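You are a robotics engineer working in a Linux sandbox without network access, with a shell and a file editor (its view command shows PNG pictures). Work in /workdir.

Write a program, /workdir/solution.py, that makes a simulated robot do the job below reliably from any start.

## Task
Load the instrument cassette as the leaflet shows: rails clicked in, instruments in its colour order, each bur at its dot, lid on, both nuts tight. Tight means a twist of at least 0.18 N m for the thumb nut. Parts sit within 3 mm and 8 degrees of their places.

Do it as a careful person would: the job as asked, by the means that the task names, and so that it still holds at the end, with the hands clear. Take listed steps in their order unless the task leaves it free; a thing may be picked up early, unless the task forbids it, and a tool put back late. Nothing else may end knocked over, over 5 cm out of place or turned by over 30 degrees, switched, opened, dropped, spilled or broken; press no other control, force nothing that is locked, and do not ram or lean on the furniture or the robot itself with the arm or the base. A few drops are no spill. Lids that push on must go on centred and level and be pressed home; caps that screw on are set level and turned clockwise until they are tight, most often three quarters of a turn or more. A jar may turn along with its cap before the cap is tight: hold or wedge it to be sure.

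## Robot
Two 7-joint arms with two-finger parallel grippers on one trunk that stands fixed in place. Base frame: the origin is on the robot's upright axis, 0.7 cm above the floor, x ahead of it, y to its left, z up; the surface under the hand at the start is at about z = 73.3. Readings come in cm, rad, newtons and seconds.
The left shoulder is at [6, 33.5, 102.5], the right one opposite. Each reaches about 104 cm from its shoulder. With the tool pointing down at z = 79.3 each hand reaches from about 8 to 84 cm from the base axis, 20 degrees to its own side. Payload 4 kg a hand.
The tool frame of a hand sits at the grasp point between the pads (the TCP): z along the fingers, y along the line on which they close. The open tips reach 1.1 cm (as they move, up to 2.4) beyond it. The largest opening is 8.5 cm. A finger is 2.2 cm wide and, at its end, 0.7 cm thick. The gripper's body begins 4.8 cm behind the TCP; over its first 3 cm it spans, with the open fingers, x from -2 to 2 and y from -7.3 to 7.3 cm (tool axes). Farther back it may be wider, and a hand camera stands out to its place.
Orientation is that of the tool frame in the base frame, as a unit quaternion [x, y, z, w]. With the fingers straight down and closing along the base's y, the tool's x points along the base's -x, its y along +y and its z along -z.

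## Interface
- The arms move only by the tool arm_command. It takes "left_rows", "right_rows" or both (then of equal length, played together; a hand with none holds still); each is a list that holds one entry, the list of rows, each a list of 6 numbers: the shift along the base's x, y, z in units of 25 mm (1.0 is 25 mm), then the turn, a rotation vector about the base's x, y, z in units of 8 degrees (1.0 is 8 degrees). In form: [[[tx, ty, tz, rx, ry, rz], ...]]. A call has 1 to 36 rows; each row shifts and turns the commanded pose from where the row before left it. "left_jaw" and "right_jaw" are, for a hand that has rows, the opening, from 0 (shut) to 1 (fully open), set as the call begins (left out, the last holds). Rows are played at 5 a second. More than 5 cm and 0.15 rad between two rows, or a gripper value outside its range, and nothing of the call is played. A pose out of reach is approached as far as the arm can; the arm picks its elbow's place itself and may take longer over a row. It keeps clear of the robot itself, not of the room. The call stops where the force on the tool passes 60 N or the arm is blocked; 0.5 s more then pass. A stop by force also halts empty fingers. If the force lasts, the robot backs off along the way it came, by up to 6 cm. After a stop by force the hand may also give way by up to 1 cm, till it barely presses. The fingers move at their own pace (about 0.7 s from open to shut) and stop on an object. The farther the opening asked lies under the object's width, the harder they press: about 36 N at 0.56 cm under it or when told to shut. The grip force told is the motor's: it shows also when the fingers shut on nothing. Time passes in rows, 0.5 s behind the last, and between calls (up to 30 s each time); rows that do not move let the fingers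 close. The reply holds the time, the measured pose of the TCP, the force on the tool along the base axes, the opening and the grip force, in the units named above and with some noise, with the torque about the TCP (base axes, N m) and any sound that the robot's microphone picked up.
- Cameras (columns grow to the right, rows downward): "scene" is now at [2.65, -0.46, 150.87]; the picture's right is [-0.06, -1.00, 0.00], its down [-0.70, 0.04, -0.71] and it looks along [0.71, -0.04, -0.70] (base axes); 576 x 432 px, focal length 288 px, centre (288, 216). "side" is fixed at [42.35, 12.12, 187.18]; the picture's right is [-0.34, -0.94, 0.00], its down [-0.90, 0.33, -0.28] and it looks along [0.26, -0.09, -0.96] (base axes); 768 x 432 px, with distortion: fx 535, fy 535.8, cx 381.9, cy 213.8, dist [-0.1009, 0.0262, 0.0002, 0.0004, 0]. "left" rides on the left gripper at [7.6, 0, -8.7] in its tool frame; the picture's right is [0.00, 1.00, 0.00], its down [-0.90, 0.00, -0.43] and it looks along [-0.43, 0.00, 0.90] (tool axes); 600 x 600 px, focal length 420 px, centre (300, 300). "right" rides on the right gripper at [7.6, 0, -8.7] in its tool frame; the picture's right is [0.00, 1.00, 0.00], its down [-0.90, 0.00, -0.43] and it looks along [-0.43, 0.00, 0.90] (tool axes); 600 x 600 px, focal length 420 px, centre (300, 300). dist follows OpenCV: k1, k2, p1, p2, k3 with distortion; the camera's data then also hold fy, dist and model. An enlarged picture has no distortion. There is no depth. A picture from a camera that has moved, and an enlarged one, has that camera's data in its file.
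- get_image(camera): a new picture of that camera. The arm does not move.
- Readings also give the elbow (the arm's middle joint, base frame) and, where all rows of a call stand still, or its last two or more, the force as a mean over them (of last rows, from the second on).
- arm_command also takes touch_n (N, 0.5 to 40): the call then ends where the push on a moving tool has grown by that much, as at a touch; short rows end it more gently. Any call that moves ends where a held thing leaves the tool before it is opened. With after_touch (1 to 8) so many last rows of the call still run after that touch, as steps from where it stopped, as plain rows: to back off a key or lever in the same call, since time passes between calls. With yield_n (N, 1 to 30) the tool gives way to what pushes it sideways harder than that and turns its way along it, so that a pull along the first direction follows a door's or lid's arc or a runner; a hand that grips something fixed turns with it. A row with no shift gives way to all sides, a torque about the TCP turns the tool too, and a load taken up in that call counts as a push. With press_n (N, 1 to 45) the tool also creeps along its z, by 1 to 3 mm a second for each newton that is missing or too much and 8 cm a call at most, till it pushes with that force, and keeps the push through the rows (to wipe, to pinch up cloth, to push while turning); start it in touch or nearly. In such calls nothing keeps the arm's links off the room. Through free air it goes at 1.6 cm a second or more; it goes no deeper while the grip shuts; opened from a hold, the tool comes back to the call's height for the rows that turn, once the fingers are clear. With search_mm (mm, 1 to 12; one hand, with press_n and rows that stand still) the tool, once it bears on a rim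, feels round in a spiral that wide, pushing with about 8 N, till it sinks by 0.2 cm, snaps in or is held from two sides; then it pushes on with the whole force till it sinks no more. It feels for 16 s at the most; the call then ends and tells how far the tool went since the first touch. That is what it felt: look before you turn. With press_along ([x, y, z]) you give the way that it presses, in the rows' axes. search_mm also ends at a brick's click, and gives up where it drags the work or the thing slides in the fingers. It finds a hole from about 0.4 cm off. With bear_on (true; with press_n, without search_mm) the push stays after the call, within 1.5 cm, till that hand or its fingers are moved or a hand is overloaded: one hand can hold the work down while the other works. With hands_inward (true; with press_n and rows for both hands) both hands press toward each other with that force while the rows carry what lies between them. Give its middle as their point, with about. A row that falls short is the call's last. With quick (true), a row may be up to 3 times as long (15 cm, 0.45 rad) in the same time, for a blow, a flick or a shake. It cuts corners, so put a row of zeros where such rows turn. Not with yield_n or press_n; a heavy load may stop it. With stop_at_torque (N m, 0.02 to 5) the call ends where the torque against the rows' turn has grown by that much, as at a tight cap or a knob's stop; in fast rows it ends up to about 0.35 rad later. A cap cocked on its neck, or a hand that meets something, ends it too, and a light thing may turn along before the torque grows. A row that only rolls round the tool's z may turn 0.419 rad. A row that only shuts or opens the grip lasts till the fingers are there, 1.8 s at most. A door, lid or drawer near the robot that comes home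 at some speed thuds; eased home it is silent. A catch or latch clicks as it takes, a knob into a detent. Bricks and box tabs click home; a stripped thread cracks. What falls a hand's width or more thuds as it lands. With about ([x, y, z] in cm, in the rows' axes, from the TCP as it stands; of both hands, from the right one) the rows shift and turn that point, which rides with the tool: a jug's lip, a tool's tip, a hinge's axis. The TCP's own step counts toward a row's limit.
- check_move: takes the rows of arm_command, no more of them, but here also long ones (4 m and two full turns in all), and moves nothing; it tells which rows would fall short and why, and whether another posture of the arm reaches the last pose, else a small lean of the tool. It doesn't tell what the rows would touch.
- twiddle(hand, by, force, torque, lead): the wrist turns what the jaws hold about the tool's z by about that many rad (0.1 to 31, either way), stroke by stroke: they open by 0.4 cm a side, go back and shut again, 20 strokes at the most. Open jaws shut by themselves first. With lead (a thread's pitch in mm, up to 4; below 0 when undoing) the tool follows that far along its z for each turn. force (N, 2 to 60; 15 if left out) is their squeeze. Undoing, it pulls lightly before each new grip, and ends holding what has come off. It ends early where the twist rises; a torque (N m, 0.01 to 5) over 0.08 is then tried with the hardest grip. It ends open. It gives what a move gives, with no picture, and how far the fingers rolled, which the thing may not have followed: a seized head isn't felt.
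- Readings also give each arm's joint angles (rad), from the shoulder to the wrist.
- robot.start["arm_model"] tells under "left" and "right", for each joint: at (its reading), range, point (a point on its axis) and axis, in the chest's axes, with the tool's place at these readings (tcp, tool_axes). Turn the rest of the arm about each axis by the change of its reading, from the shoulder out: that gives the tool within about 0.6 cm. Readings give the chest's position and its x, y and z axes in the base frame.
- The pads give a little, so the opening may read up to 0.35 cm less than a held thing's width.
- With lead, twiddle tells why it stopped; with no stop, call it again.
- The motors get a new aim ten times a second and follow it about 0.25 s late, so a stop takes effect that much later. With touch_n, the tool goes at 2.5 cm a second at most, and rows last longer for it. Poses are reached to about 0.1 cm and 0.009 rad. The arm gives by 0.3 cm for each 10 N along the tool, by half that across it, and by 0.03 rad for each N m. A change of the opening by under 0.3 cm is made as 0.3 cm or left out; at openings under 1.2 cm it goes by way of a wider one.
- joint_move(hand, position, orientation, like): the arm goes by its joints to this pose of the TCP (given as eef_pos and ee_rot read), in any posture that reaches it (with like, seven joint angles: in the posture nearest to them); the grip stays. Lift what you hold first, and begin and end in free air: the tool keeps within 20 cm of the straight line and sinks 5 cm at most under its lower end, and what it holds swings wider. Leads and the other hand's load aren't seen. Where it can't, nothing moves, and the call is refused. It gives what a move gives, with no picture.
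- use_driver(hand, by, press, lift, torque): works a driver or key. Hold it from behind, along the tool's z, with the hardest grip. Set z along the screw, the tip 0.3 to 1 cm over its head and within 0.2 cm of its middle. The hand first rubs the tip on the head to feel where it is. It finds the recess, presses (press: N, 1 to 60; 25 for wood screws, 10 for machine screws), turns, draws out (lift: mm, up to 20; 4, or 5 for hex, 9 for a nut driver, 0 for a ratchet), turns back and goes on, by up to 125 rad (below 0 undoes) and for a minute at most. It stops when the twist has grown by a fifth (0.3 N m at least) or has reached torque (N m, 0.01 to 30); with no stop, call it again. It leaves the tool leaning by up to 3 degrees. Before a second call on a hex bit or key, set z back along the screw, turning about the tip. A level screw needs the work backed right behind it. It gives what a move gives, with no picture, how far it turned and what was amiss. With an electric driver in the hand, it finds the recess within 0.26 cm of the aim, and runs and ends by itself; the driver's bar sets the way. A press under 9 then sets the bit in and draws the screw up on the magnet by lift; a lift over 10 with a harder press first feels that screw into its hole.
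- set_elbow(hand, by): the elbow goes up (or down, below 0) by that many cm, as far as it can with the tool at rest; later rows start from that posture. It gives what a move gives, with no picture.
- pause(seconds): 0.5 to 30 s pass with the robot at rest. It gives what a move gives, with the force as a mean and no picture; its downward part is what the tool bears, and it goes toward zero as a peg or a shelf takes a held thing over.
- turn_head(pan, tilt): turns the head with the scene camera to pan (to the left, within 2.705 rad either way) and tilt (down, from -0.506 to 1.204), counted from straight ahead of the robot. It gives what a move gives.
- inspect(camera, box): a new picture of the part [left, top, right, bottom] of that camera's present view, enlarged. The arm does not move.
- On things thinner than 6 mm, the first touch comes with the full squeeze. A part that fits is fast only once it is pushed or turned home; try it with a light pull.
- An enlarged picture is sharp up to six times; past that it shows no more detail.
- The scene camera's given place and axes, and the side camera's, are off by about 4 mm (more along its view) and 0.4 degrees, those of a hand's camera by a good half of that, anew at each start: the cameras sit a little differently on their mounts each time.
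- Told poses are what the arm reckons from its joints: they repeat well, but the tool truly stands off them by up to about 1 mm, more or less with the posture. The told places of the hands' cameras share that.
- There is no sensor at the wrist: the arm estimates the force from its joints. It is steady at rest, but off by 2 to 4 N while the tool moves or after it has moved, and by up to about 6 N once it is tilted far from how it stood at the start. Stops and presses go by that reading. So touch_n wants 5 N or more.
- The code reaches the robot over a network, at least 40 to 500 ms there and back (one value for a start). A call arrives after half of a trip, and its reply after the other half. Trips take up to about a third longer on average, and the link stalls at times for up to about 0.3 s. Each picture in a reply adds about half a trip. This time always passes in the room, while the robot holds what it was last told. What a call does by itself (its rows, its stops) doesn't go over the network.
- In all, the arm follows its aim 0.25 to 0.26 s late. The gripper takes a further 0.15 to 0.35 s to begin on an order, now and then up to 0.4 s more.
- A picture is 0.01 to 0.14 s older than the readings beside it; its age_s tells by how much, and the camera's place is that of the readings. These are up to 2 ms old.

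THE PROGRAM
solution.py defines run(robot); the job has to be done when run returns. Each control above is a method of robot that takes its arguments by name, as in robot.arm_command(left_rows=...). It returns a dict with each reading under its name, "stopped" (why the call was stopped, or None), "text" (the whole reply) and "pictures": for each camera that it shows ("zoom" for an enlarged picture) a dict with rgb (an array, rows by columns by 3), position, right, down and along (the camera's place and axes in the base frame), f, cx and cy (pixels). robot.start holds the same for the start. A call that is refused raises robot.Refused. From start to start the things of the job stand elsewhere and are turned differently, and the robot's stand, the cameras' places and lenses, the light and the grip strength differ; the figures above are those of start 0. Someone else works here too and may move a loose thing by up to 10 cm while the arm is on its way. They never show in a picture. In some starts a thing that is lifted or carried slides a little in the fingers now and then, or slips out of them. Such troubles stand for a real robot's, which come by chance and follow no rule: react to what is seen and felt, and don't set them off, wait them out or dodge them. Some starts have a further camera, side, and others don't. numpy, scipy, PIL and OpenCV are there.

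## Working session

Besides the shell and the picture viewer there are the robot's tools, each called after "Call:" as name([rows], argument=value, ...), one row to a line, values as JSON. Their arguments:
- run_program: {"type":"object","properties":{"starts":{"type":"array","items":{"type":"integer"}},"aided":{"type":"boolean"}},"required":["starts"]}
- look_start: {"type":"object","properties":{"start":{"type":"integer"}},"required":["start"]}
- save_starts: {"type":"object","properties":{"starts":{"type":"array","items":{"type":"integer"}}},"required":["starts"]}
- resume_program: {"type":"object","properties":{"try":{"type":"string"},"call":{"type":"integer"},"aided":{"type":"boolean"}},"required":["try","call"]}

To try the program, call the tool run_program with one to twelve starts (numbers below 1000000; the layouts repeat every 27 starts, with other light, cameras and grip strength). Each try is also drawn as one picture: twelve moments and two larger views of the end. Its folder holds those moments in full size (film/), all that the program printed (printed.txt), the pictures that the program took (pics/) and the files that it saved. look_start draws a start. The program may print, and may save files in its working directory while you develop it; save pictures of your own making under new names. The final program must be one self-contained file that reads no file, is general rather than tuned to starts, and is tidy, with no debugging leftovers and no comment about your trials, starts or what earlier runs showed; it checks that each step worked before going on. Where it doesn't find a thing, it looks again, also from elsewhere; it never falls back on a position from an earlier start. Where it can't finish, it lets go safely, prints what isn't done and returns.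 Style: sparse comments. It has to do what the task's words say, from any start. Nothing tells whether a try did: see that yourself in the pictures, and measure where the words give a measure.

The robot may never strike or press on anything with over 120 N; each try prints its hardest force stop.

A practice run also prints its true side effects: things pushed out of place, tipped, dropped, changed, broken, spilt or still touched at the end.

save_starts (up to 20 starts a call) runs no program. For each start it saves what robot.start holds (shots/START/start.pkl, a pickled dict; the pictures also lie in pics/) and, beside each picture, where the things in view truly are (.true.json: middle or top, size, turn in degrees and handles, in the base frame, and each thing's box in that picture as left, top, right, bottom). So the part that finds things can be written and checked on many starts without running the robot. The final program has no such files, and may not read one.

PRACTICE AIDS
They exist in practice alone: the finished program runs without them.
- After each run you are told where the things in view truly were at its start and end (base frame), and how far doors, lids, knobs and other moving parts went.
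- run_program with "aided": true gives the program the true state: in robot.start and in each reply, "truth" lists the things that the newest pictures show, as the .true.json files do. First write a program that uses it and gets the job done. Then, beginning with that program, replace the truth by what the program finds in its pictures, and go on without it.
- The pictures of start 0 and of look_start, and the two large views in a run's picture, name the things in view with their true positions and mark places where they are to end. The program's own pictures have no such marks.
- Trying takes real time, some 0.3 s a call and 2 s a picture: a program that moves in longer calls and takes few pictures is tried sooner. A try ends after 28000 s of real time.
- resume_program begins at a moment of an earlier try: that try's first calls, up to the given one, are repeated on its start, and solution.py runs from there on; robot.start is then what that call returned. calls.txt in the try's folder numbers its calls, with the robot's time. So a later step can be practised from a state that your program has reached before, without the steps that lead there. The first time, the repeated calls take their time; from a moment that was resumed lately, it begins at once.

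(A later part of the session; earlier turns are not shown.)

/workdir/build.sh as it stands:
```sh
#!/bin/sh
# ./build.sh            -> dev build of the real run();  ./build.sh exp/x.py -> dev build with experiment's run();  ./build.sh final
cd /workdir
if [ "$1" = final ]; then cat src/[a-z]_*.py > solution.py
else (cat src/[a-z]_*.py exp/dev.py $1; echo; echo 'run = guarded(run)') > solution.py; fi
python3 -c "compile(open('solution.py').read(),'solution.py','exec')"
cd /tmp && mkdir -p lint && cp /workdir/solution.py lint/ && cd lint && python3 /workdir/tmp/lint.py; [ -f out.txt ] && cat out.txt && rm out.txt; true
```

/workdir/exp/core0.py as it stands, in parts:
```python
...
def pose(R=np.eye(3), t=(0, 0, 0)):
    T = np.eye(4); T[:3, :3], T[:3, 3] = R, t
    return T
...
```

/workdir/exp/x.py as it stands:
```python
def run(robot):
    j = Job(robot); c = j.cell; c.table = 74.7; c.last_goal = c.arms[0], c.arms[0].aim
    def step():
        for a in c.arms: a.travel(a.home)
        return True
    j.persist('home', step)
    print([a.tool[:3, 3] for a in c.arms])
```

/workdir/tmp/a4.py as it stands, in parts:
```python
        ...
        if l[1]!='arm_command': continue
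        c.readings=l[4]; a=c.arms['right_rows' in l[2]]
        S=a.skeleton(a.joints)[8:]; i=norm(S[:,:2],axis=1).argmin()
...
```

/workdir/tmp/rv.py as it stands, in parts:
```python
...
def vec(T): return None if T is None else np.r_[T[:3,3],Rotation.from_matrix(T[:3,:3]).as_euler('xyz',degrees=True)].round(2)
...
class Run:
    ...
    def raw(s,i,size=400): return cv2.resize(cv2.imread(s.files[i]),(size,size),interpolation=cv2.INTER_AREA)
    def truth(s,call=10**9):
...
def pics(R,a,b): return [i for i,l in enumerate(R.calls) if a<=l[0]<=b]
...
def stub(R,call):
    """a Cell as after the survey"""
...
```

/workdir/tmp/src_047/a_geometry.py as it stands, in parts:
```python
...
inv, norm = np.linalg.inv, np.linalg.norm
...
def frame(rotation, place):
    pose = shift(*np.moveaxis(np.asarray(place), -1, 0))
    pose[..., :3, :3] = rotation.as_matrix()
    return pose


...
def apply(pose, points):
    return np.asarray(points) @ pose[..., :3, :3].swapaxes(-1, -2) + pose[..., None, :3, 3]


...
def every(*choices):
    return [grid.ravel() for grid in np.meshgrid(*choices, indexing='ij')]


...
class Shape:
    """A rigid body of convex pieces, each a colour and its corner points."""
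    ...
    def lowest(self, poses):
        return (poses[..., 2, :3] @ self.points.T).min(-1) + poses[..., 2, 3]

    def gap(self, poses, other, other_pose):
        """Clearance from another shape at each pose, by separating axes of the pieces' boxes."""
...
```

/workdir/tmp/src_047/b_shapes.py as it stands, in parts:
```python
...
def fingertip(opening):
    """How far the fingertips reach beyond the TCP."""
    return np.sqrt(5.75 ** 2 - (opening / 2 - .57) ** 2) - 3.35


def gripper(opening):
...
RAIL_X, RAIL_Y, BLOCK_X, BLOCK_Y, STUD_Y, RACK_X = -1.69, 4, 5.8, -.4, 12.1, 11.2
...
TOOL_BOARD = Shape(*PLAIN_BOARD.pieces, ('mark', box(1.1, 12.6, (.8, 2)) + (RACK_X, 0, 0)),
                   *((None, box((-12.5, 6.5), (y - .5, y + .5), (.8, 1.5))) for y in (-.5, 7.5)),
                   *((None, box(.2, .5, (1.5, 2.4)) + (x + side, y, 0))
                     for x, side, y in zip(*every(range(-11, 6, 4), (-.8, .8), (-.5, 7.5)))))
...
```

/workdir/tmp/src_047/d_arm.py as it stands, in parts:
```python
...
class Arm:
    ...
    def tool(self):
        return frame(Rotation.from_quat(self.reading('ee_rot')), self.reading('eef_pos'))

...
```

View /workdir/tmp/A.png

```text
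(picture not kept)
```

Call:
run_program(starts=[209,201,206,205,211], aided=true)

```text
start 209: the program ran to its end; ended at 1514 s after 806 calls; force stops 0; side effects: none; picture: runs/048_start209/film.png
truly, at the start (base frame, cm): instrument cassette middle [57.1, 6.3, 75.1], turned -90.0 degrees; tapered bur middle [73.4, -15.6, 75.9], turned -90.0 degrees; diamond bur middle [73.3, -36.4, 73.8], turned 111.0 degrees; ceramic bur middle [71.9, -26.2, 74.5], turned -14.0 degrees; coarse sanding bur middle [76.4, -21.7, 74.2], turned 84.0 degrees; fine sanding bur middle [70.0, -13.0, 74.7], turned -133.0 degrees; polishing bur middle [73.5, -24.0, 75.9], turned -90.0 degrees; bur block middle [62.4, -35.9, 74.8], turned 104.0 degrees; blunt probe middle [59.3, -18.5, 75.3], turned -90.0 degrees; small curette middle [67.3, -18.4, 75.3], turned -90.0 degrees; groove file middle [51.3, -18.6, 75.3], turned -90.0 degrees; edge lifter middle [63.3, -18.5, 75.3], turned -90.0 degrees; packing spatula middle [55.3, -18.5, 75.3], turned -90.0 degrees; cassette lid middle [66.6, 40.3, 76.7], turned -95.0 degrees; silicone rail middle [45.0, 50.7, 74.4], turned 175.0 degrees; silicone rail middle [54.7, 51.3, 74.7], turned 19.0 degrees
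truly, at the end (base frame, cm): instrument cassette middle [57.1, 6.4, 75.1], turned -91.0 degrees; diamond bur middle [62.9, 9.4, 75.9], turned 144.0 degrees; ceramic bur middle [63.0, 7.4, 75.9], turned -56.0 degrees; coarse sanding bur middle [62.9, 5.2, 75.9], turned 144.0 degrees; fine sanding bur middle [62.8, 3.1, 75.9], turned 111.0 degrees; bur block middle [62.9, 5.9, 74.6], turned -91.0 degrees; blunt probe middle [50.9, 6.5, 75.0], turned -91.0 degrees; small curette middle [53.2, 6.4, 75.0], turned -91.0 degrees; groove file middle [55.4, 6.4, 75.0], turned -91.0 degrees; edge lifter middle [57.6, 6.3, 75.0], turned -91.0 degrees; packing spatula middle [59.9, 6.3, 75.0], turned -91.0 degrees; cassette lid middle [57.2, 6.3, 77.7], turned -91.0 degrees; silicone rail middle [55.4, 10.4, 74.7], turned 89.0 degrees; silicone rail middle [55.4, 2.4, 74.7], turned 89.0 degrees; thumb nut middle [57.2, 18.5, 77.4], turned -3.0 degrees; thumb nut middle [57.0, -5.7, 77.4], turned -120.0 degrees
left nut: holds 0.36 N m
right nut: the right nut does not go into its seat
right nut: holds 0.43 N m
The cassette is loaded and closed.

start 201: the program ran to its end; ended at 1712 s after 785 calls; force stops 0; side effects: none; picture: runs/048_start201/film.png
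truly, at the start (base frame, cm): instrument cassette middle [57.1, -4.3, 76.7], turned -79.0 degrees; tapered bur middle [71.1, -28.1, 76.3], turned -5.0 degrees; diamond bur middle [79.1, -49.4, 75.4], turned 55.0 degrees; ceramic bur middle [71.8, -41.8, 76.1], turned -174.0 degrees; coarse sanding bur middle [73.4, -33.5, 77.6], turned 6.0 degrees; fine sanding bur middle [76.7, -26.6, 75.5], turned -4.0 degrees; polishing bur middle [69.5, -38.7, 76.2], turned 0.0 degrees; bur block middle [60.8, -49.6, 76.3], turned 32.0 degrees; blunt probe middle [59.1, -31.5, 76.9], turned -88.0 degrees; small curette middle [67.1, -31.3, 76.9], turned -88.0 degrees; groove file middle [51.1, -31.8, 76.9], turned -88.0 degrees; edge lifter middle [63.1, -31.4, 76.9], turned -88.0 degrees; packing spatula middle [55.1, -31.7, 76.9], turned -88.0 degrees; cassette lid middle [65.7, 26.9, 78.3], turned -92.0 degrees; silicone rail middle [49.0, 33.7, 76.3], turned -154.0 degrees; silicone rail middle [54.6, 30.8, 76.6], turned -2.0 degrees
truly, at the end (base frame, cm): instrument cassette middle [57.2, -4.3, 76.7], turned -79.0 degrees; bur block middle [63.0, -3.6, 76.2], turned -79.0 degrees; blunt probe middle [51.1, -5.4, 76.7], turned -79.0 degrees; small curette middle [53.4, -5.1, 76.7], turned -79.0 degrees; groove file middle [55.5, -4.5, 76.7], turned -79.0 degrees; edge lifter middle [57.8, -4.1, 76.7], turned -79.0 degrees; packing spatula middle [59.9, -3.7, 76.7], turned -79.0 degrees; cassette lid middle [57.3, -4.4, 79.3], turned -79.0 degrees; silicone rail middle [54.8, -0.7, 76.4], turned 101.0 degrees; silicone rail middle [56.3, -8.5, 76.4], turned -79.0 degrees; thumb nut middle [59.4, -16.2, 79.0], turned 35.0 degrees; thumb nut middle [55.0, 7.6, 79.0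], turned -120.0 degrees; cassette right board middle [62.2, -34.7, 75.9], turned -88.0 degrees; cassette left board middle [60.5, 27.1, 75.8], turned -92.0 degrees
left nut: holds 0.25 N m
right nut: holds 0.45 N m
The cassette is loaded and closed.

start 206: the program ran to its end; ended at 1603 s after 761 calls; force stops 0; side effects: none; picture: runs/048_start206/film.png
truly, at the start (base frame, cm): instrument cassette middle [58.2, 6.7, 76.7], turned -84.0 degrees; tapered bur middle [77.4, -22.8, 76.2], turned 4.0 degrees; diamond bur middle [79.1, -41.3, 75.8], turned 41.0 degrees; ceramic bur middle [75.7, -35.8, 76.1], turned -84.0 degrees; coarse sanding bur middle [81.6, -24.5, 76.4], turned -166.0 degrees; fine sanding bur middle [78.2, -13.1, 75.5], turned -93.0 degrees; polishing bur middle [78.0, -31.5, 76.2], turned -12.0 degrees; bur block middle [66.8, -40.0, 76.5], turned -152.0 degrees; blunt probe middle [65.2, -25.3, 76.9], turned -84.0 degrees; small curette middle [73.2, -24.5, 76.9], turned -84.0 degrees; groove file middle [57.3, -26.2, 76.9], turned -84.0 degrees; edge lifter middle [69.2, -24.9, 76.9], turned -84.0 degrees; packing spatula middle [61.3, -25.8, 76.9], turned -84.0 degrees; cassette lid middle [67.0, 36.1, 78.3], turned -84.0 degrees; silicone rail middle [42.9, 40.3, 75.5], turned 16.0 degrees; silicone rail middle [55.5, 38.4, 76.6], turned 6.0 degrees
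truly, at the end (base frame, cm): instrument cassette middle [58.2, 6.7, 76.7], turned -84.0 degrees; tapered bur middle [63.5, 12.5, 77.5], turned 146.0 degrees; diamond bur middle [63.7, 10.6, 77.5], turned 152.0 degrees; ceramic bur middle [64.0, 8.4, 77.5], turned -163.0 degrees; coarse sanding bur middle [64.1, 6.3, 77.5], turned -120.0 degrees; fine sanding bur middle [64.4, 4.2, 77.5], turned -120.0 degrees; polishing bur middle [64.5, 2.1, 77.5], turned -24.0 degrees; bur block middle [64.0, 6.9, 76.2], turned -84.0 degrees; blunt probe middle [52.1, 6.0, 76.6], turned -84.0 degrees; small curette middle [54.3, 6.2, 76.6], turned -84.0 degrees; groove file middle [56.5, 6.5, 76.6], turned -84.0 degrees; edge lifter middle [58.7, 6.8, 76.6], turned -84.0 degrees; packing spatula middle [61.0, 7.0, 76.6], turned -84.0 degrees; cassette lid middle [58.3, 6.6, 79.3], turned -84.0 degrees; silicone rail middle [56.1, 10.5, 76.3], turned -84.0 degrees; silicone rail middle [57.0, 2.5, 76.3], turned 96.0 degrees
left nut: holds 0.46 N m
right nut: holds 0.30 N m
The cassette is loaded and closed.

start 205: the program ran to its end; ended at 1590 s after 881 calls; force stops 0; side effects: none; picture: runs/048_start205/film.png
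truly, at the start (base frame, cm): instrument cassette middle [57.3, 7.1, 76.8], turned -92.0 degrees; tapered bur middle [79.2, -18.6, 75.5], turned 174.0 degrees; diamond bur middle [81.2, -34.6, 75.5], turned -176.0 degrees; ceramic bur middle [74.8, -32.3, 76.2], turned -163.0 degrees; coarse sanding bur middle [76.1, -22.6, 77.6], turned -87.0 degrees; fine sanding bur middle [75.4, -10.6, 75.8], turned -146.0 degrees; polishing bur middle [80.4, -25.5, 75.5], turned 38.0 degrees; bur block middle [62.4, -35.7, 76.5], turned 3.0 degrees; blunt probe middle [61.8, -21.9, 77.0], turned -87.0 degrees; small curette middle [69.8, -21.5, 77.0], turned -87.0 degrees; groove file middle [53.8, -22.2, 77.0], turned -87.0 degrees; edge lifter middle [65.8, -21.7, 77.0], turned -87.0 degrees; packing spatula middle [57.8, -22.1, 77.0], turned -87.0 degrees; cassette lid middle [67.3, 38.7, 78.3], turned -92.0 degrees; silicone rail middle [46.4, 49.0, 76.1], turned 178.0 degrees; silicone rail middle [55.5, 46.4, 76.4], turned 1.0 degrees
truly, at the end (base frame, cm): instrument cassette middle [57.3, 7.1, 76.8], turned -92.0 degrees; tapered bur middle [63.4, 12.1, 77.6], turned -160.0 degrees; diamond bur middle [63.3, 10.0, 77.6], turned -55.0 degrees; ceramic bur middle [63.1, 8.1, 77.5], turned 16.0 degrees; coarse sanding bur middle [63.2, 5.9, 77.6], turned -132.0 degrees; fine sanding bur middle [63.1, 3.8, 77.5], turned -157.0 degrees; polishing bur middle [63.0, 1.7, 77.6], turned -1.0 degrees; bur block middle [63.2, 6.5, 76.2], turned -92.0 degrees; blunt probe middle [51.2, 7.3, 76.7], turned -92.0 degrees; small curette middle [53.4, 7.3, 76.7], turned -92.0 degrees; groove file middle [55.7, 7.1, 76.7], turned -92.0 degrees; edge lifter middle [57.9, 7.1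, 76.7], turned -92.0 degrees; packing spatula middle [60.1, 7.0, 76.7], turned -92.0 degrees; cassette lid middle [57.4, 7.0, 79.3], turned -92.0 degrees; silicone rail middle [55.8, 11.2, 76.4], turned 88.0 degrees; silicone rail middle [55.5, 3.2, 76.4], turned 88.0 degrees
white bur: the right arm was stopped
white bur: the fingers did not close on the white bur
white bur: the fingers met something on the way to the white bur
white bur: the fingers met something on the way to the white bur
white bur: the fingers did not close on the white bur
left nut: holds 0.37 N m
right nut: holds 0.41 N m
The cassette is loaded and closed.

start 211: the program ran to its end; ended at 1356 s after 763 calls; force stops 0; side effects: none; picture: runs/048_start211/film.png
truly, at the start (base frame, cm): instrument cassette middle [56.5, 8.2, 75.1], turned -97.0 degrees; diamond bur middle [77.6, -36.6, 74.6], turned -119.0 degrees; ceramic bur middle [76.3, -31.7, 74.5], turned -48.0 degrees; coarse sanding bur middle [76.4, -22.9, 74.8], turned -6.0 degrees; fine sanding bur middle [75.5, -14.9, 74.7], turned -127.0 degrees; polishing bur middle [76.9, -27.0, 74.6], turned -178.0 degrees; bur block middle [64.9, -38.1, 74.7], turned -160.0 degrees; blunt probe middle [64.7, -20.2, 75.3], turned -88.0 degrees; small curette middle [72.7, -19.9, 75.3], turned -88.0 degrees; groove file middle [56.7, -20.4, 75.3], turned -88.0 degrees; edge lifter middle [68.7, -20.1, 75.3], turned -88.0 degrees; packing spatula middle [60.7, -20.3, 75.3], turned -88.0 degrees; cassette lid middle [66.6, 42.1, 76.7], turned -87.0 degrees; silicone rail middle [43.3, 50.5, 74.3], turned -140.0 degrees; silicone rail middle [52.4, 51.3, 74.7], turned 1.0 degrees; thumb nut middle [51.0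, 31.4, 76.1], turned -177.0 degrees
truly, at the end (base frame, cm): instrument cassette middle [56.4, 8.2, 75.1], turned -98.0 degrees; diamond bur middle [62.7, 10.5, 75.9], turned 101.0 degrees; ceramic bur middle [62.3, 8.6, 75.9], turned 124.0 degrees; coarse sanding bur middle [62.1, 6.3, 75.9], turned -133.0 degrees; fine sanding bur middle [61.7, 4.4, 75.9], turned -133.0 degrees; polishing bur middle [61.5, 2.3, 75.9], turned 118.0 degrees; bur block middle [62.1, 7.1, 74.6], turned -98.0 degrees; blunt probe middle [50.2, 9.1, 75.0], turned -97.0 degrees; small curette middle [52.5, 8.8, 75.0], turned -98.0 degrees; groove file middle [54.7, 8.5, 75.0], turned -98.0 degrees; edge lifter middle [56.9, 8.2, 75.0], turned -98.0 degrees; packing spatula middle [59.1, 7.8, 75.0], turned -98.0 degrees; cassette lid middle [56.4, 8.1, 77.7], turned -98.0 degrees; silicone rail middle [54.1, 4.5, 74.7], turned 83.0 degrees; silicone rail middle [55.2, 12.4, 74.7], turned 83.0 degrees; thumb nut middle [54.8, -3.8, 77.4], turned 56.0 degrees
yellow instrument: the yellow instrument has slid in the fingers
left nut: holds 0.52 N m
right nut: holds 0.26 N m
The cassette is loaded and closed.
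```

```bash
cd /workdir && ./build.sh final && cmp solution.py tmp/solution_047.py && f=runs/048_start205/out.txt && a=$(grep -n '> load white bur' $f | head -1 | cut -d: -f1) && b=$(grep -n '> load brown bur' $f | head -1 | cut -d: -f1) && sed -n "${a},${b}p" $f | grep -v '~fit\|offset\|> best\|examine\|grid\|post_watcher\| l rows' | cut -c1-190 | head -90
```

```text
lint ok
 > load white bur
     #418 608s r rows=13 jaw=1.00 [ 69.39 -32.23  87.94] F [0.8 2.  0.9] w 8.52 0.0 
     #421 611s r rows=6 [ 79.82 -28.72  87.89] F [-0.1  1.1  0.7] w 8.52 0.0 
  > make_room white bur
  < make_room False 0.0s
  > stroke
  < stroke [right,<74.54 -31.45 79.19 |170.0 0.0 108.6>,<72.64 -32.08 79.19 |170.0 0.0 108.6>] 1.9s
  > roll right
     #423 618s r rows=18 jaw=0.00 [ 74.59 -31.46  80.13] F [-0.4  1.7  1.5] w 0.0 31.6 
     #424 620s r rows=8 [ 74.59 -31.44  79.26] F [-2.6  1.7  6.4] w 0.0 31.4 
     #425 623s r rows=12 [ 72.68 -32.11  78.93] F [0.5 1.7 0.8] w 0.0 31.5 
     #426 625s r rows=6 [ 72.69 -32.09  79.69] F [-0.3  0.6 -0.7] w 0.0 31.7 
     #427 626s r rows=6 [ 72.67 -32.11  85.48] F [-0.2  1.5 -0.1] w 0.0 31.4 
 < load False 22.6s
 > load white bur
     #428 630s r rows=12 jaw=1.00 [ 71.13 -36.12  87.97] F [ 0.1  1.5 -0.5] w 8.52 0.0 
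     #431 632s r rows=6 [ 80.75 -30.96  87.96] F [0.8 1.2 0.3] w 8.52 0.1 
  < best Plan(right c5.3 w1.0 g<-2.30 0.54 3.72 |180.0 -54.0 -15.0> t<73.00 -31.27 78.66 |163.1 27.9 107.4> to<61.56 6.28 79.92 |180.0 -54.0 43.1>) 2.3s
  > take white bur
     #433 638s r rows=14 jaw=0.41 [ 73.06 -31.26  81.13] F [-0.6  2.2  0.1] w 3.52 0.1 
     #435 640s r rows=5 jaw=0.17 [ 72.87 -31.2   80.2 ] F [-1.1  1.8  0.7] w 1.44 0.1 
     #436 642s r rows=7 touch_n=8 [ 72.91 -31.21  78.59] F [-1.4  1.3  4.4] w 1.44 0.0 
     #437 644s r rows=3 jaw=0.00 [ 72.84 -31.25  78.38] F [-0.5  2.2  0.4] w 0.0 30.3  stopped in row 2 (right hand): the held thing left the tool; the commanded pose is now the measured one
   !! Setback the right arm was stopped
  !! Setback the right arm was stopped
 > free_hands
    #438 645s r rows=3 jaw=0.05 [ 72.83 -31.26  78.46] F [-0.9  1.7  2.6] w 0.4 0.0 
    #439 647s r rows=7 [ 72.85 -31.22  85.72] F [-0.3  0.9 -0.9] w 0.4 0.1 
 > load white bur
     #442 654s r rows=16 jaw=1.00 [ 69.01 -33.91  87.99] F [-1.1  1.5  0.9] w 8.52 0.0 
     #445 656s r rows=5 [ 61.19 -31.96  87.94] F [ 0.7  0.2 -1. ] w 8.52 0.2 
  > make_room white bur
  < make_room False 0.0s
  > stroke
  < stroke [right,<74.84 -32.53 79.19 |-170.0 0.0 -103.3>,<72.90 -32.07 79.19 |-170.0 0.0 -103.3>] 1.5s
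  > roll right
     #447 663s r rows=19 jaw=0.00 [ 74.84 -32.58  80.22] F [-0.3  0.8 -0.5] w 0.0 32.8 
     #448 665s r rows=8 [ 74.89 -32.58  79.32] F [-3.3  0.4  7.9] w 0.0 33.1 
     #449 668s r rows=12 [ 72.86 -32.07  78.86] F [0.8 0.8 0.4] w 0.0 33.4 
     #450 670s r rows=6 [ 72.83 -32.08  79.64] F [ 0.   1.3 -0.3] w 0.0 32.8 
     #451 672s r rows=6 [ 72.88 -32.09  85.44] F [ 0.7  1.4 -1.7] w 0.0 33.1 
 < load False 25.1s
 > load white bur
     #452 674s r rows=9 jaw=1.00 [ 71.92 -28.82  87.88] F [-0.9  1.2  0.9] w 8.52 0.0 
     #455 677s r rows=6 [ 61.01 -28.12  87.91] F [0.7 2.4 0.6] w 8.52 0.1 
  > make_room white bur
  < make_room False 0.0s
  > stroke
  < stroke [right,<74.50 -32.55 79.16 |-180.0 0.0 -94.0>,<72.70 -32.42 79.16 |-180.0 0.0 -94.0>] 2.3s
  > roll right
     #457 682s r rows=9 jaw=0.00 [ 74.47 -32.52  80.15] F [0.5 0.7 1. ] w 0.0 24.0 
     #458 685s r rows=8 [ 74.56 -32.56  79.14] F [-0.5  1.   5.7] w 0.0 23.4 
     #459 688s r rows=11 [ 72.78 -32.42  79.11] F [0.4 0.7 4.3] w 0.0 23.5 
     #460 689s r rows=6 [ 72.72 -32.41  79.64] F [-0.1  0.8 -1. ] w 0.0 23.8 
     #461 691s r rows=6 [ 72.68 -32.43  85.31] F [ 0.   1.5 -0.3] w 0.0 23.9 
 < load False 24.6s
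 > load white bur
     #462 694s r rows=10 jaw=1.00 [ 70.34 -29.67  87.94] F [-0.4  0.9  0.6] w 8.52 0.0 
     #465 696s r rows=6 [ 59.37 -30.81  87.95] F [1.5 2.  1.8] w 8.52 0.0 
  < best Plan(right c2.2 w1.0 g<-2.12 0.00 4.01 |180.0 46.0 180.0> t<73.43 -31.42 78.50 |180.0 -38.3 -84.5> to<63.66 5.92 80.17 |180.0 46.0 -76.9>) 0.1s
  > take white bur
     #468 703s r rows=10 jaw=0.41 [ 73.41 -31.44  80.96] F [-0.6  1.2  0.2] w 3.48 0.1 
     #470 704s r rows=5 jaw=0.24 [ 73.42 -31.45  80.  ] F [-0.5  1.2  0.6] w 2.08 0.1 
     #471 706s r rows=7 touch_n=8 [ 73.46 -31.45  78.81] F [-1.5  1.7  1. ] w 2.08 0.0  stopped in row 7 (right hand): the force on the tool changed by as much as was asked; the commanded po
     #472 708s r rows=3 jaw=0.00 [ 73.52 -31.32  79.12] F [-1.4  2.3  3.7] w 0.0 30.8 
   !! Setback the fingers did not close on the white bur
  !! Setback the fingers did not close on the white bur
 > free_hands
    #473 710s r rows=3 jaw=0.05 [ 73.51 -31.32  79.13] F [-1.5  0.9  0. ] w 0.4 0.1 
    #474 712s r rows=7 [ 73.48 -31.5   85.49] F [-0.9  1.6  0.6] w 0.4 0.1 
 > load white bur
     #477 718s r rows=10 jaw=1.00 [ 69.78 -29.69  88.  ] F [ 0.5  1.3 -0.4] w 8.52 0.0 
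     #480 721s r rows=6 [ 58.88 -31.2   87.96] F [ 0.   0.8 -0.1] w 8.52 0.1 
  < best Plan(right c3.7 w1.0 g<-2.22 0.00 3.70 |180.0 -54.0 0.0> t<73.76 -32.04 78.57 |180.0 30.4 83.0> to<61.53 6.43 79.88 |180.0 -54.0 43.1>) 0.1s
  > take white bur
     #483 730s r rows=21 jaw=0.41 [ 73.81 -32.02  81.07] F [-0.6  0.6  1.6] w 3.56 0.1 
     #485 731s r rows=5 jaw=0.17 [ 73.73 -31.88  79.99] F [0.4 0.5 1.5] w 1.48 0.1 
     #486 733s r rows=7 touch_n=8 [ 73.74 -31.86  78.86] F [-2.6  0.3  7.9] w 1.44 0.0 
   !! Setback the fingers met something on the way to the white bur
  !! Setback the fingers met something on the way to the white bur
 > free_hands
    #487 735s r rows=3 jaw=0.22 [ 73.72 -31.86  78.88] F [0.1 0.2 1.1] w 1.85 0.1 
    #488 737s r rows=7 [ 73.75 -31.84  85.65] F [ 0.   0.4 -0.3] w 1.85 0.0 
 > load white bur
     #491 743s r rows=11 jaw=1.00 [ 69.74 -37.36  88.01] F [-0.6  2.2 -0.1] w 8.52 0.1 
     #494 745s r rows=6 [ 58.75 -36.05  87.92] F [0.7 0.8 0.6] w 8.52 0.0 
  < best Plan(right c4.8 w1.0 g<-2.22 0.00 3.70 |180.0 54.0 180.0> t<73.73 -31.91 78.57 |-180.0 -30.0 -97.0> to<63.66 5.80 79.89 |180.0 54.0 -76.9>) 1.9s
  > take white bur
     #497 756s r rows=23 jaw=0.41 [ 73.72 -31.92  81.08] F [0.  1.3 0.2] w 3.52 0.0 
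     #499 757s r rows=5 jaw=0.17 [ 73.71 -32.09  80.07] F [0.1 1.2 1.1] w 1.4 0.0 
```

```bash
cd /workdir && sed -n 41,70p tmp/rv.py | cut -c1-220; cat > tmp/w1.py <<'EOF'
exec(open('tmp/rv.py').read())
R=Run('048_start205')
T=R.truth(); table=T['instrument cassette'][0]['foot_top_z'][0]; print('true table',table)
print([ (f['call'],round(f['out'][2,3],2)) for f in R.F if 'grid' in f and f['out'] is not None and (f['call']<30 or 400<f['call']<560)])
for l in R.L:
    if 400<l[0]<560 and 'touch_n' in l[2]:
        st=l[4]; tool=frame(Rotation.from_quat(st['right_ee_rot']),st['right_eef_pos'])
        t=R.truth(l[0])['ceramic bur'][0]
        print(l[0],'lowest over board',round(gripper(st['right_gripper_width']).lowest(tool)-table-.8,2),st['right_contact_force'],'bur',t['centre'],t['tilt'],t['foot_top_z'])
for i,f in enumerate(R.F):
    if 'shape' in f and 400<f['call']<560 and f['shape'][0][0]=='white' and len(f['views'])==1 and f['spread'][2]==.03:
        print(i,f['call'],apply(f['out'][0],[(0,0,1.75)])[0],np.degrees(np.arccos(f['out'][0][2,2])).round(1),round(f['out'][1],2))
    if 'shape' in f and f['call']<560 and f['shape'][0][0]=='wood' and len(f['shape'])>1 and (f['call']>400 or f['spread'][0]==.15): print('  board',i,f['call'],vec(f['out'][0]),round(f['out'][1],2))
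print(R.truth(30).get('cassette right board'))
EOF
python3 tmp/w1.py | cut -c1-260
```

```text
    def ims(s,n,size=400,zoom=.6,start=True):
        a=s.args(n); return [draw(v,[(a['shape'],s.F[n]['out'][0])]+[(a['shape'],a['pose'])]*start,a['blockers'],size,zoom) for v in a['views']]
    def raw(s,i,size=400): return cv2.resize(cv2.imread(s.files[i]),(size,size),interpolation=cv2.INTER_AREA)
    def truth(s,call=10**9):
        T={}
        for l in s.L:
            if l[0]>call: break
            N={}
            if l[1] in('inspect','get_image'):
                for x in l[4].get('truth') or []: N.setdefault(x['name'],[]).append(x)
            T.update(N)
        return T
def story(name,thing):
    R=Run(name); last=None
    for l in R.calls:
        s=str([(t['centre'],t['yaw'],t['tilt']) for t in l[4].get('truth') or [] if t['name']==thing])
        if s!=last and s!='[]': print(' ',l[0],s); last=s
def pics(R,a,b): return [i for i,l in enumerate(R.calls) if a<=l[0]<=b]
def takes(R,a,b): return [n for n,f in enumerate(R.F) if a<=f['call']<=b and f.get('spread')==(.2,.2,.03,0,0,1.5)]
def stub(R,call):
    """a Cell as after the survey"""
    class Rb: start=R.L[call-1][4]
    c=Cell(Rb); c.surveyed=True
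    c.cassette.pose=levelled([f for f in R.F if f.get('grid')==FLOOR and f['out'] is not None and f['call']<=call][-1]['out']); c.table=c.cassette.pose[2,3]
    W=[f for f in R.F if 'shape' in f and f['shape'][0][0]=='wood' and f['call']<=call]
    c.boards[0].pose=[f for f in W if len(f['shape'])==1][0]['out'][0]; c.boards[1].pose=[f for f in W if len(f['shape'])>1][-1]['out'][0]
    return c
true table 75.0
[(6, np.float64(74.75)), (8, np.float64(74.76)), (10, np.float64(74.78)), (14, np.float64(75.67)), (16, np.float64(75.0)), (441, np.float64(74.97)), (476, np.float64(74.98)), (490, np.float64(74.99)), (504, np.float64(74.98)), (519, np.float64(74.96))]
436 lowest over board -0.12 [-1.4, 1.3, 4.4] bur [74.3, -32.6, 76.2] 83 [75.3, 77.0]
471 lowest over board 0.45 [-1.5, 1.7, 1.0] bur [73.6, -33.4, 76.2] 83 [75.3, 77.0]
486 lowest over board 0.43 [-2.6, 0.3, 7.9] bur [73.5, -33.7, 76.2] 83 [75.3, 77.0]
500 lowest over board 0.44 [-0.1, 1.9, 2.3] bur [73.5, -33.7, 76.2] 83 [75.3, 77.0]
514 lowest over board 0.44 [0.5, 1.2, 1.6] bur [73.5, -33.7, 76.2] 83 [75.3, 77.0]
528 lowest over board -0.02 [0.5, 0.1, 4.5] bur [73.7, -33.9, 76.2] 83 [75.2, 77.1]
533 lowest over board -0.57 [0.5, -0.1, 5.8] bur [73.7, -33.9, 76.2] 83 [75.2, 77.1]
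546 lowest over board -0.81 [1.0, 0.7, 4.0] bur [44.3, -2.8, 75.4] 83 [74.4, 76.3]
  board 138 22 [ 65.   -25.2   75.02   0.     0.     2.64] 0.96
  board 500 419 [ 65.02 -25.22  74.97   0.     0.     2.67] 1.0
  board 513 429 [ 64.97 -25.23  74.94   0.     0.     2.75] 1.0
535 434 [ 74.13 -32.46  76.17] 83.2 0.96
  board 537 443 [ 65.04 -25.23  74.94   0.     0.     2.76] 0.99
  board 559 453 [ 65.   -25.33  74.93   0.     0.     2.5 ] 1.0
  board 575 463 [ 65.03 -25.29  74.91   0.     0.     2.57] 1.0
585 469 [ 73.58 -33.47  76.18] 84.3 0.96
  board 587 478 [ 64.99 -25.34  74.91   0.     0.     2.57] 0.97
597 484 [ 73.48 -33.56  76.16] 84.4 0.89
  board 599 492 [ 64.96 -25.18  74.9    0.     0.     2.57] 0.99
609 498 [ 73.47 -33.76  76.16] 84.0 1.0
  board 611 506 [ 65.03 -25.31  74.9    0.     0.     2.54] 1.0
621 512 [ 73.49 -33.57  76.15] 83.0 0.98
  board 623 521 [ 64.96 -25.2   74.88   0.     0.     2.68] 0.94
645 526 [ 73.62 -34.03  76.14] 82.0 0.96
655 544 [44.33 -2.88 75.38] 85.7 0.87
None
```

```bash
cd /workdir && cat > tmp/w2.py <<'EOF'
exec(open('tmp/rv.py').read())
R=Run('048_start205')
for n in (436,471,486,500,514,528):
    c=stub(R,n); B=c.boards[1].pose.copy(); B[2,3]=75.0
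    st=R.L[n-1][4]; tool=frame(Rotation.from_quat(st['right_ee_rot']),st['right_eef_pos']); G=gripper(st['right_gripper_width'])
    out=[]
    for i,(_,p) in enumerate(G.pieces[:10]):
        for j,(_,q) in enumerate(TOOL_BOARD.pieces):
            g=Shape((None,p)).gap(tool[None],Shape((None,q)),B)[0]
            if g<.5: out.append((i,j,round(float(g),2)))
    X=inv(B)@tool
    print(n,vec(X),'tip',apply(X,[(0,0,fingertip(st['right_gripper_width']))])[0],st['right_gripper_width'],out,st['right_contact_force'],st['right_ft_torque'], apply(inv(B),[R.truth(n)['ceramic bur'][0]['centre']])[0])
ims=[R.raw(i,400) for i in pics(R,478,498)]
cv2.imwrite('tmp/A.png',np.vstack([np.hstack(ims[:4]),np.hstack(ims[5:9])]))
EOF
python3 tmp/w2.py | cut -c1-300
```

```text
436 [  7.64  -6.36   3.59 163.02  27.92 104.56] tip [ 8.59 -7.22  1.56] 1.44 [(0, 0, 0.43), (0, 1, 0.19), (5, 0, -0.12)] [-1.4, 1.3, 4.4] [-0.05, 0.0, 0.29] [ 8.96 -7.81  1.2 ]
471 [   8.15   -6.53    3.81 -179.63  -38.52  -87.72] tip [ 8.22 -8.01  1.95] 2.08 [(0, 0, 0.45), (5, 0, 0.47), (5, 1, 0.14), (6, 1, 0.23)] [-1.5, 1.7, 1.0] [-0.11, -0.06, 0.35] [ 8.2  -8.49  1.2 ]
486 [  8.44  -6.9    3.86 179.55  30.53  80.25] tip [ 8.26 -8.11  1.79] 1.44 [(0, 0, 0.44), (0, 1, 0.21), (1, 1, 0.23), (5, 0, 0.43)] [-2.6, 0.3, 7.9] [0.14, 0.13, 0.22] [ 8.12 -8.73  1.2 ]
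500 [  8.45  -7.25   3.87 179.75 -29.66 -99.55] tip [ 8.24 -8.41  1.79] 1.4 [(0, 0, 0.44), (5, 0, 0.44), (5, 1, 0.24), (6, 1, 0.21)] [-0.1, 1.9, 2.3] [-0.11, 0.25, 0.14] [ 8.15 -8.89  1.2 ]
514 [  8.34  -7.28   3.88 179.64  20.88  80.13] tip [ 8.2  -8.13  1.64] 1.4 [(0, 0, 0.45), (0, 1, 0.3), (1, 1, 0.24), (5, 0, 0.44)] [0.5, 1.2, 1.6] [0.01, 0.16, 0.05] [ 8.09 -8.75  1.2 ]
528 [   7.32  -10.8     3.18 -179.96   -0.16 -120.26] tip [  7.32 -10.8    0.78] 1.27 [(0, 0, -0.02), (5, 0, -0.02)] [0.5, 0.1, 4.5] [0.07, 0.07, 0.09] [ 8.32 -9.1   1.2 ]
```

View /workdir/tmp/A.png

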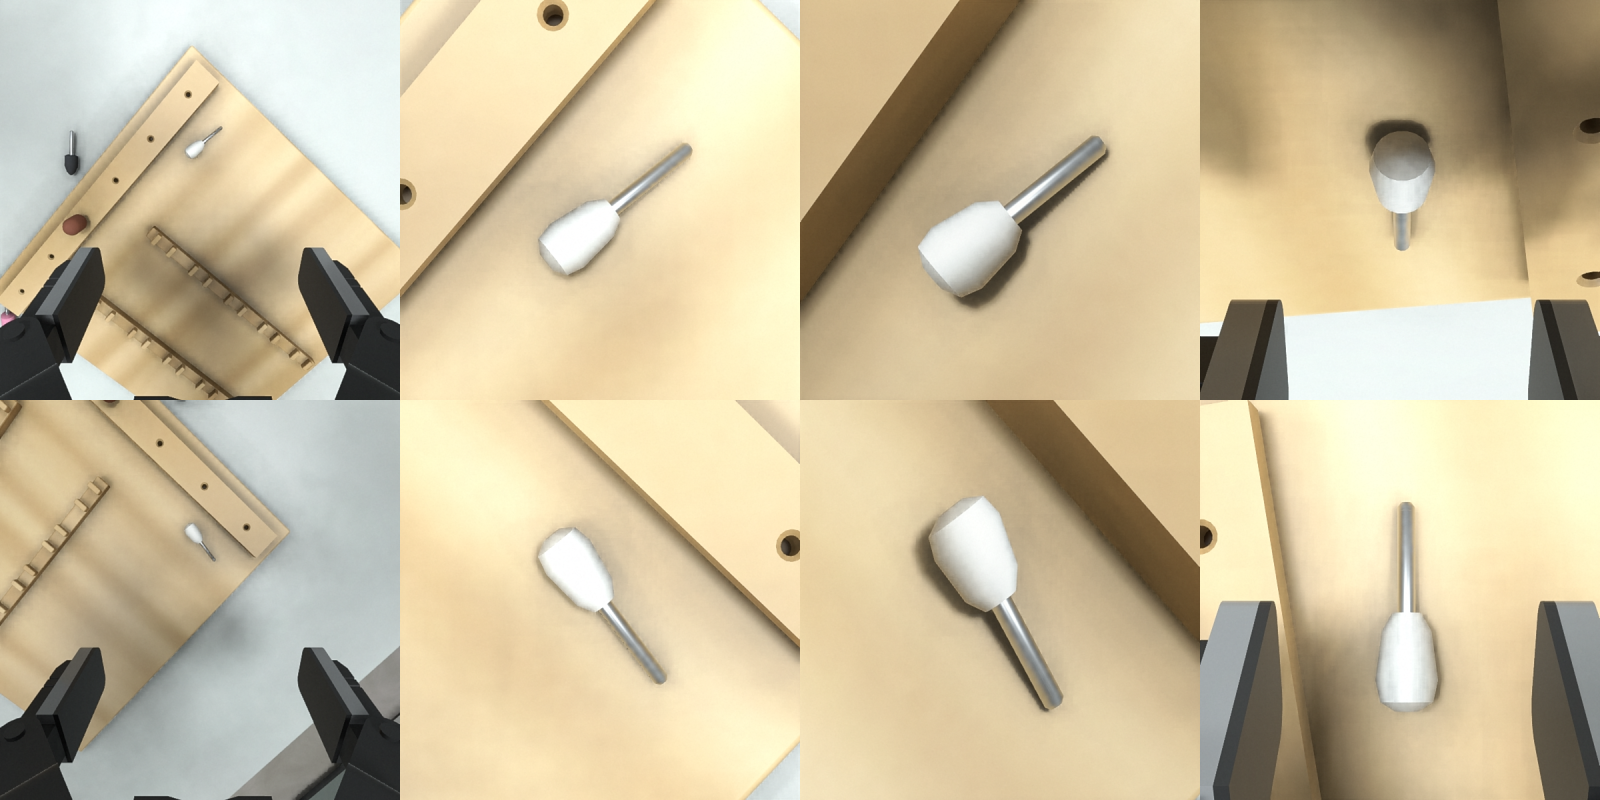

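```bash
cd /workdir && cat > tmp/w3.py <<'EOF'
exec(open('tmp/rv.py').read())
rows=[]
for d in sorted(glob.glob('runs/0[2-4]*_start*')):
    try: R=Run(d[5:]); table=R.truth()['instrument cassette'][0]['foot_top_z'][0]
    except Exception as e: continue
    for l in R.L:
        if 'touch_n' not in l[2] or 'right_rows' not in l[2]: continue
        n=l[0]; st=l[4]
        W=[f for f in R.F if 'shape' in f and f['shape'][0][0]=='wood' and f['call']<=n and len(f['shape'])>1 and f['out'][1]>.65]
        if not W: continue
        B=W[-1]['out'][0].copy(); B[2,3]=table
        tool=frame(Rotation.from_quat(st['right_ee_rot']),st['right_eef_pos']); w=st['right_gripper_width']; X=inv(B)@tool
        tip=fingertip(w)
        for s in (1,-1):
            x,y=every((-.7,.7),np.linspace(.7,1.35,14))
            P=apply(X,np.c_[x,s*(w/2+y),0*x+tip-.9])
            over=(abs(P[:,0]-RACK_X)<1.1)&(abs(P[:,1])<12.6)
            if over.any() and P[over,2].min()<2.4:
                i=np.flatnonzero(over)[P[over,2].argmin()]
                same=over&(x==x[i])
                rows.append((P[i,2]-2,y[same].min(),np.degrees(np.arcsin(abs(X[2,0]))),np.degrees(np.arcsin(s*X[2,1])),gripper(w).lowest(tool)-table,st['right_contact_force'][2],R.L[n][4]['right_gripper_width'] if n<len(R.L) else -1,d[5:],n))
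rows.sort()
print('gap  y_in  lean roll lowest Fz w_after')
for r in rows: print(' '.join(f'{v:5.2f}' if i in(0,1,4,6) else f'{v:3.0f}' for i,v in enumerate(r[:7])),r[7].replace('_start','/'),r[8])
EOF
python3 tmp/w3.py > tmp/w3.txt; wc -l tmp/w3.txt; head -90 tmp/w3.txt
```

```text
25 tmp/w3.txt
gap  y_in  lean roll lowest Fz w_after
-0.18  1.35   7  -0  0.88  -1  0.27 040/56 496
-0.15  1.25   2   0  0.94   5  0.29 045/78 429
-0.14  1.35  30  -0  0.88   3  1.04 045/39 502
-0.11  1.35   1  -0  0.98   3  0.28 045/60 390
-0.10  1.35  30   0  0.91   4  1.05 048/201 432
-0.06  1.20  24   0  0.95   2  0.97 045/63 292
 0.10  1.35  19  -0  1.12   4  1.00 040/68 426
 0.10  1.25  17   0  1.13   4  1.00 040/39 307
 0.21  1.05  30  -0  1.24   2  1.79 048/205 500
 0.23  0.90  39   0  1.25   1  0.00 048/205 471
 0.23  1.00  31   0  1.23   8  1.85 048/205 486
 0.24  1.10  21   0  1.24   2  0.00 048/205 514
 0.24  0.95  17   0  1.24   6  0.00 045/60 301
 0.25  1.10  36  -0  1.29   0  1.08 045/30 523
 0.26  0.95  20   0  1.27   0  2.72 045/60 433
 0.28  1.15  31   0  1.28   7  0.92 040/65 312
 0.30  0.95  38   0  1.34   5  1.08 040/30 546
 0.32  0.85  15   0  1.33   7  0.00 040/65 288
 0.34  0.90  38   0  1.36  -0  1.92 045/30 510
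 0.34  1.00  17   0  1.36   7  0.99 048/201 304
 0.36  0.95   8   1  1.39   6  0.00 045/75 512
 0.37  0.90   1   0  1.44   6  0.00 045/75 528
 0.37  1.25  26   0  0.77   3  1.28 045/60 447
 0.37  0.80  18   0  1.37   8  0.00 045/39 358
```

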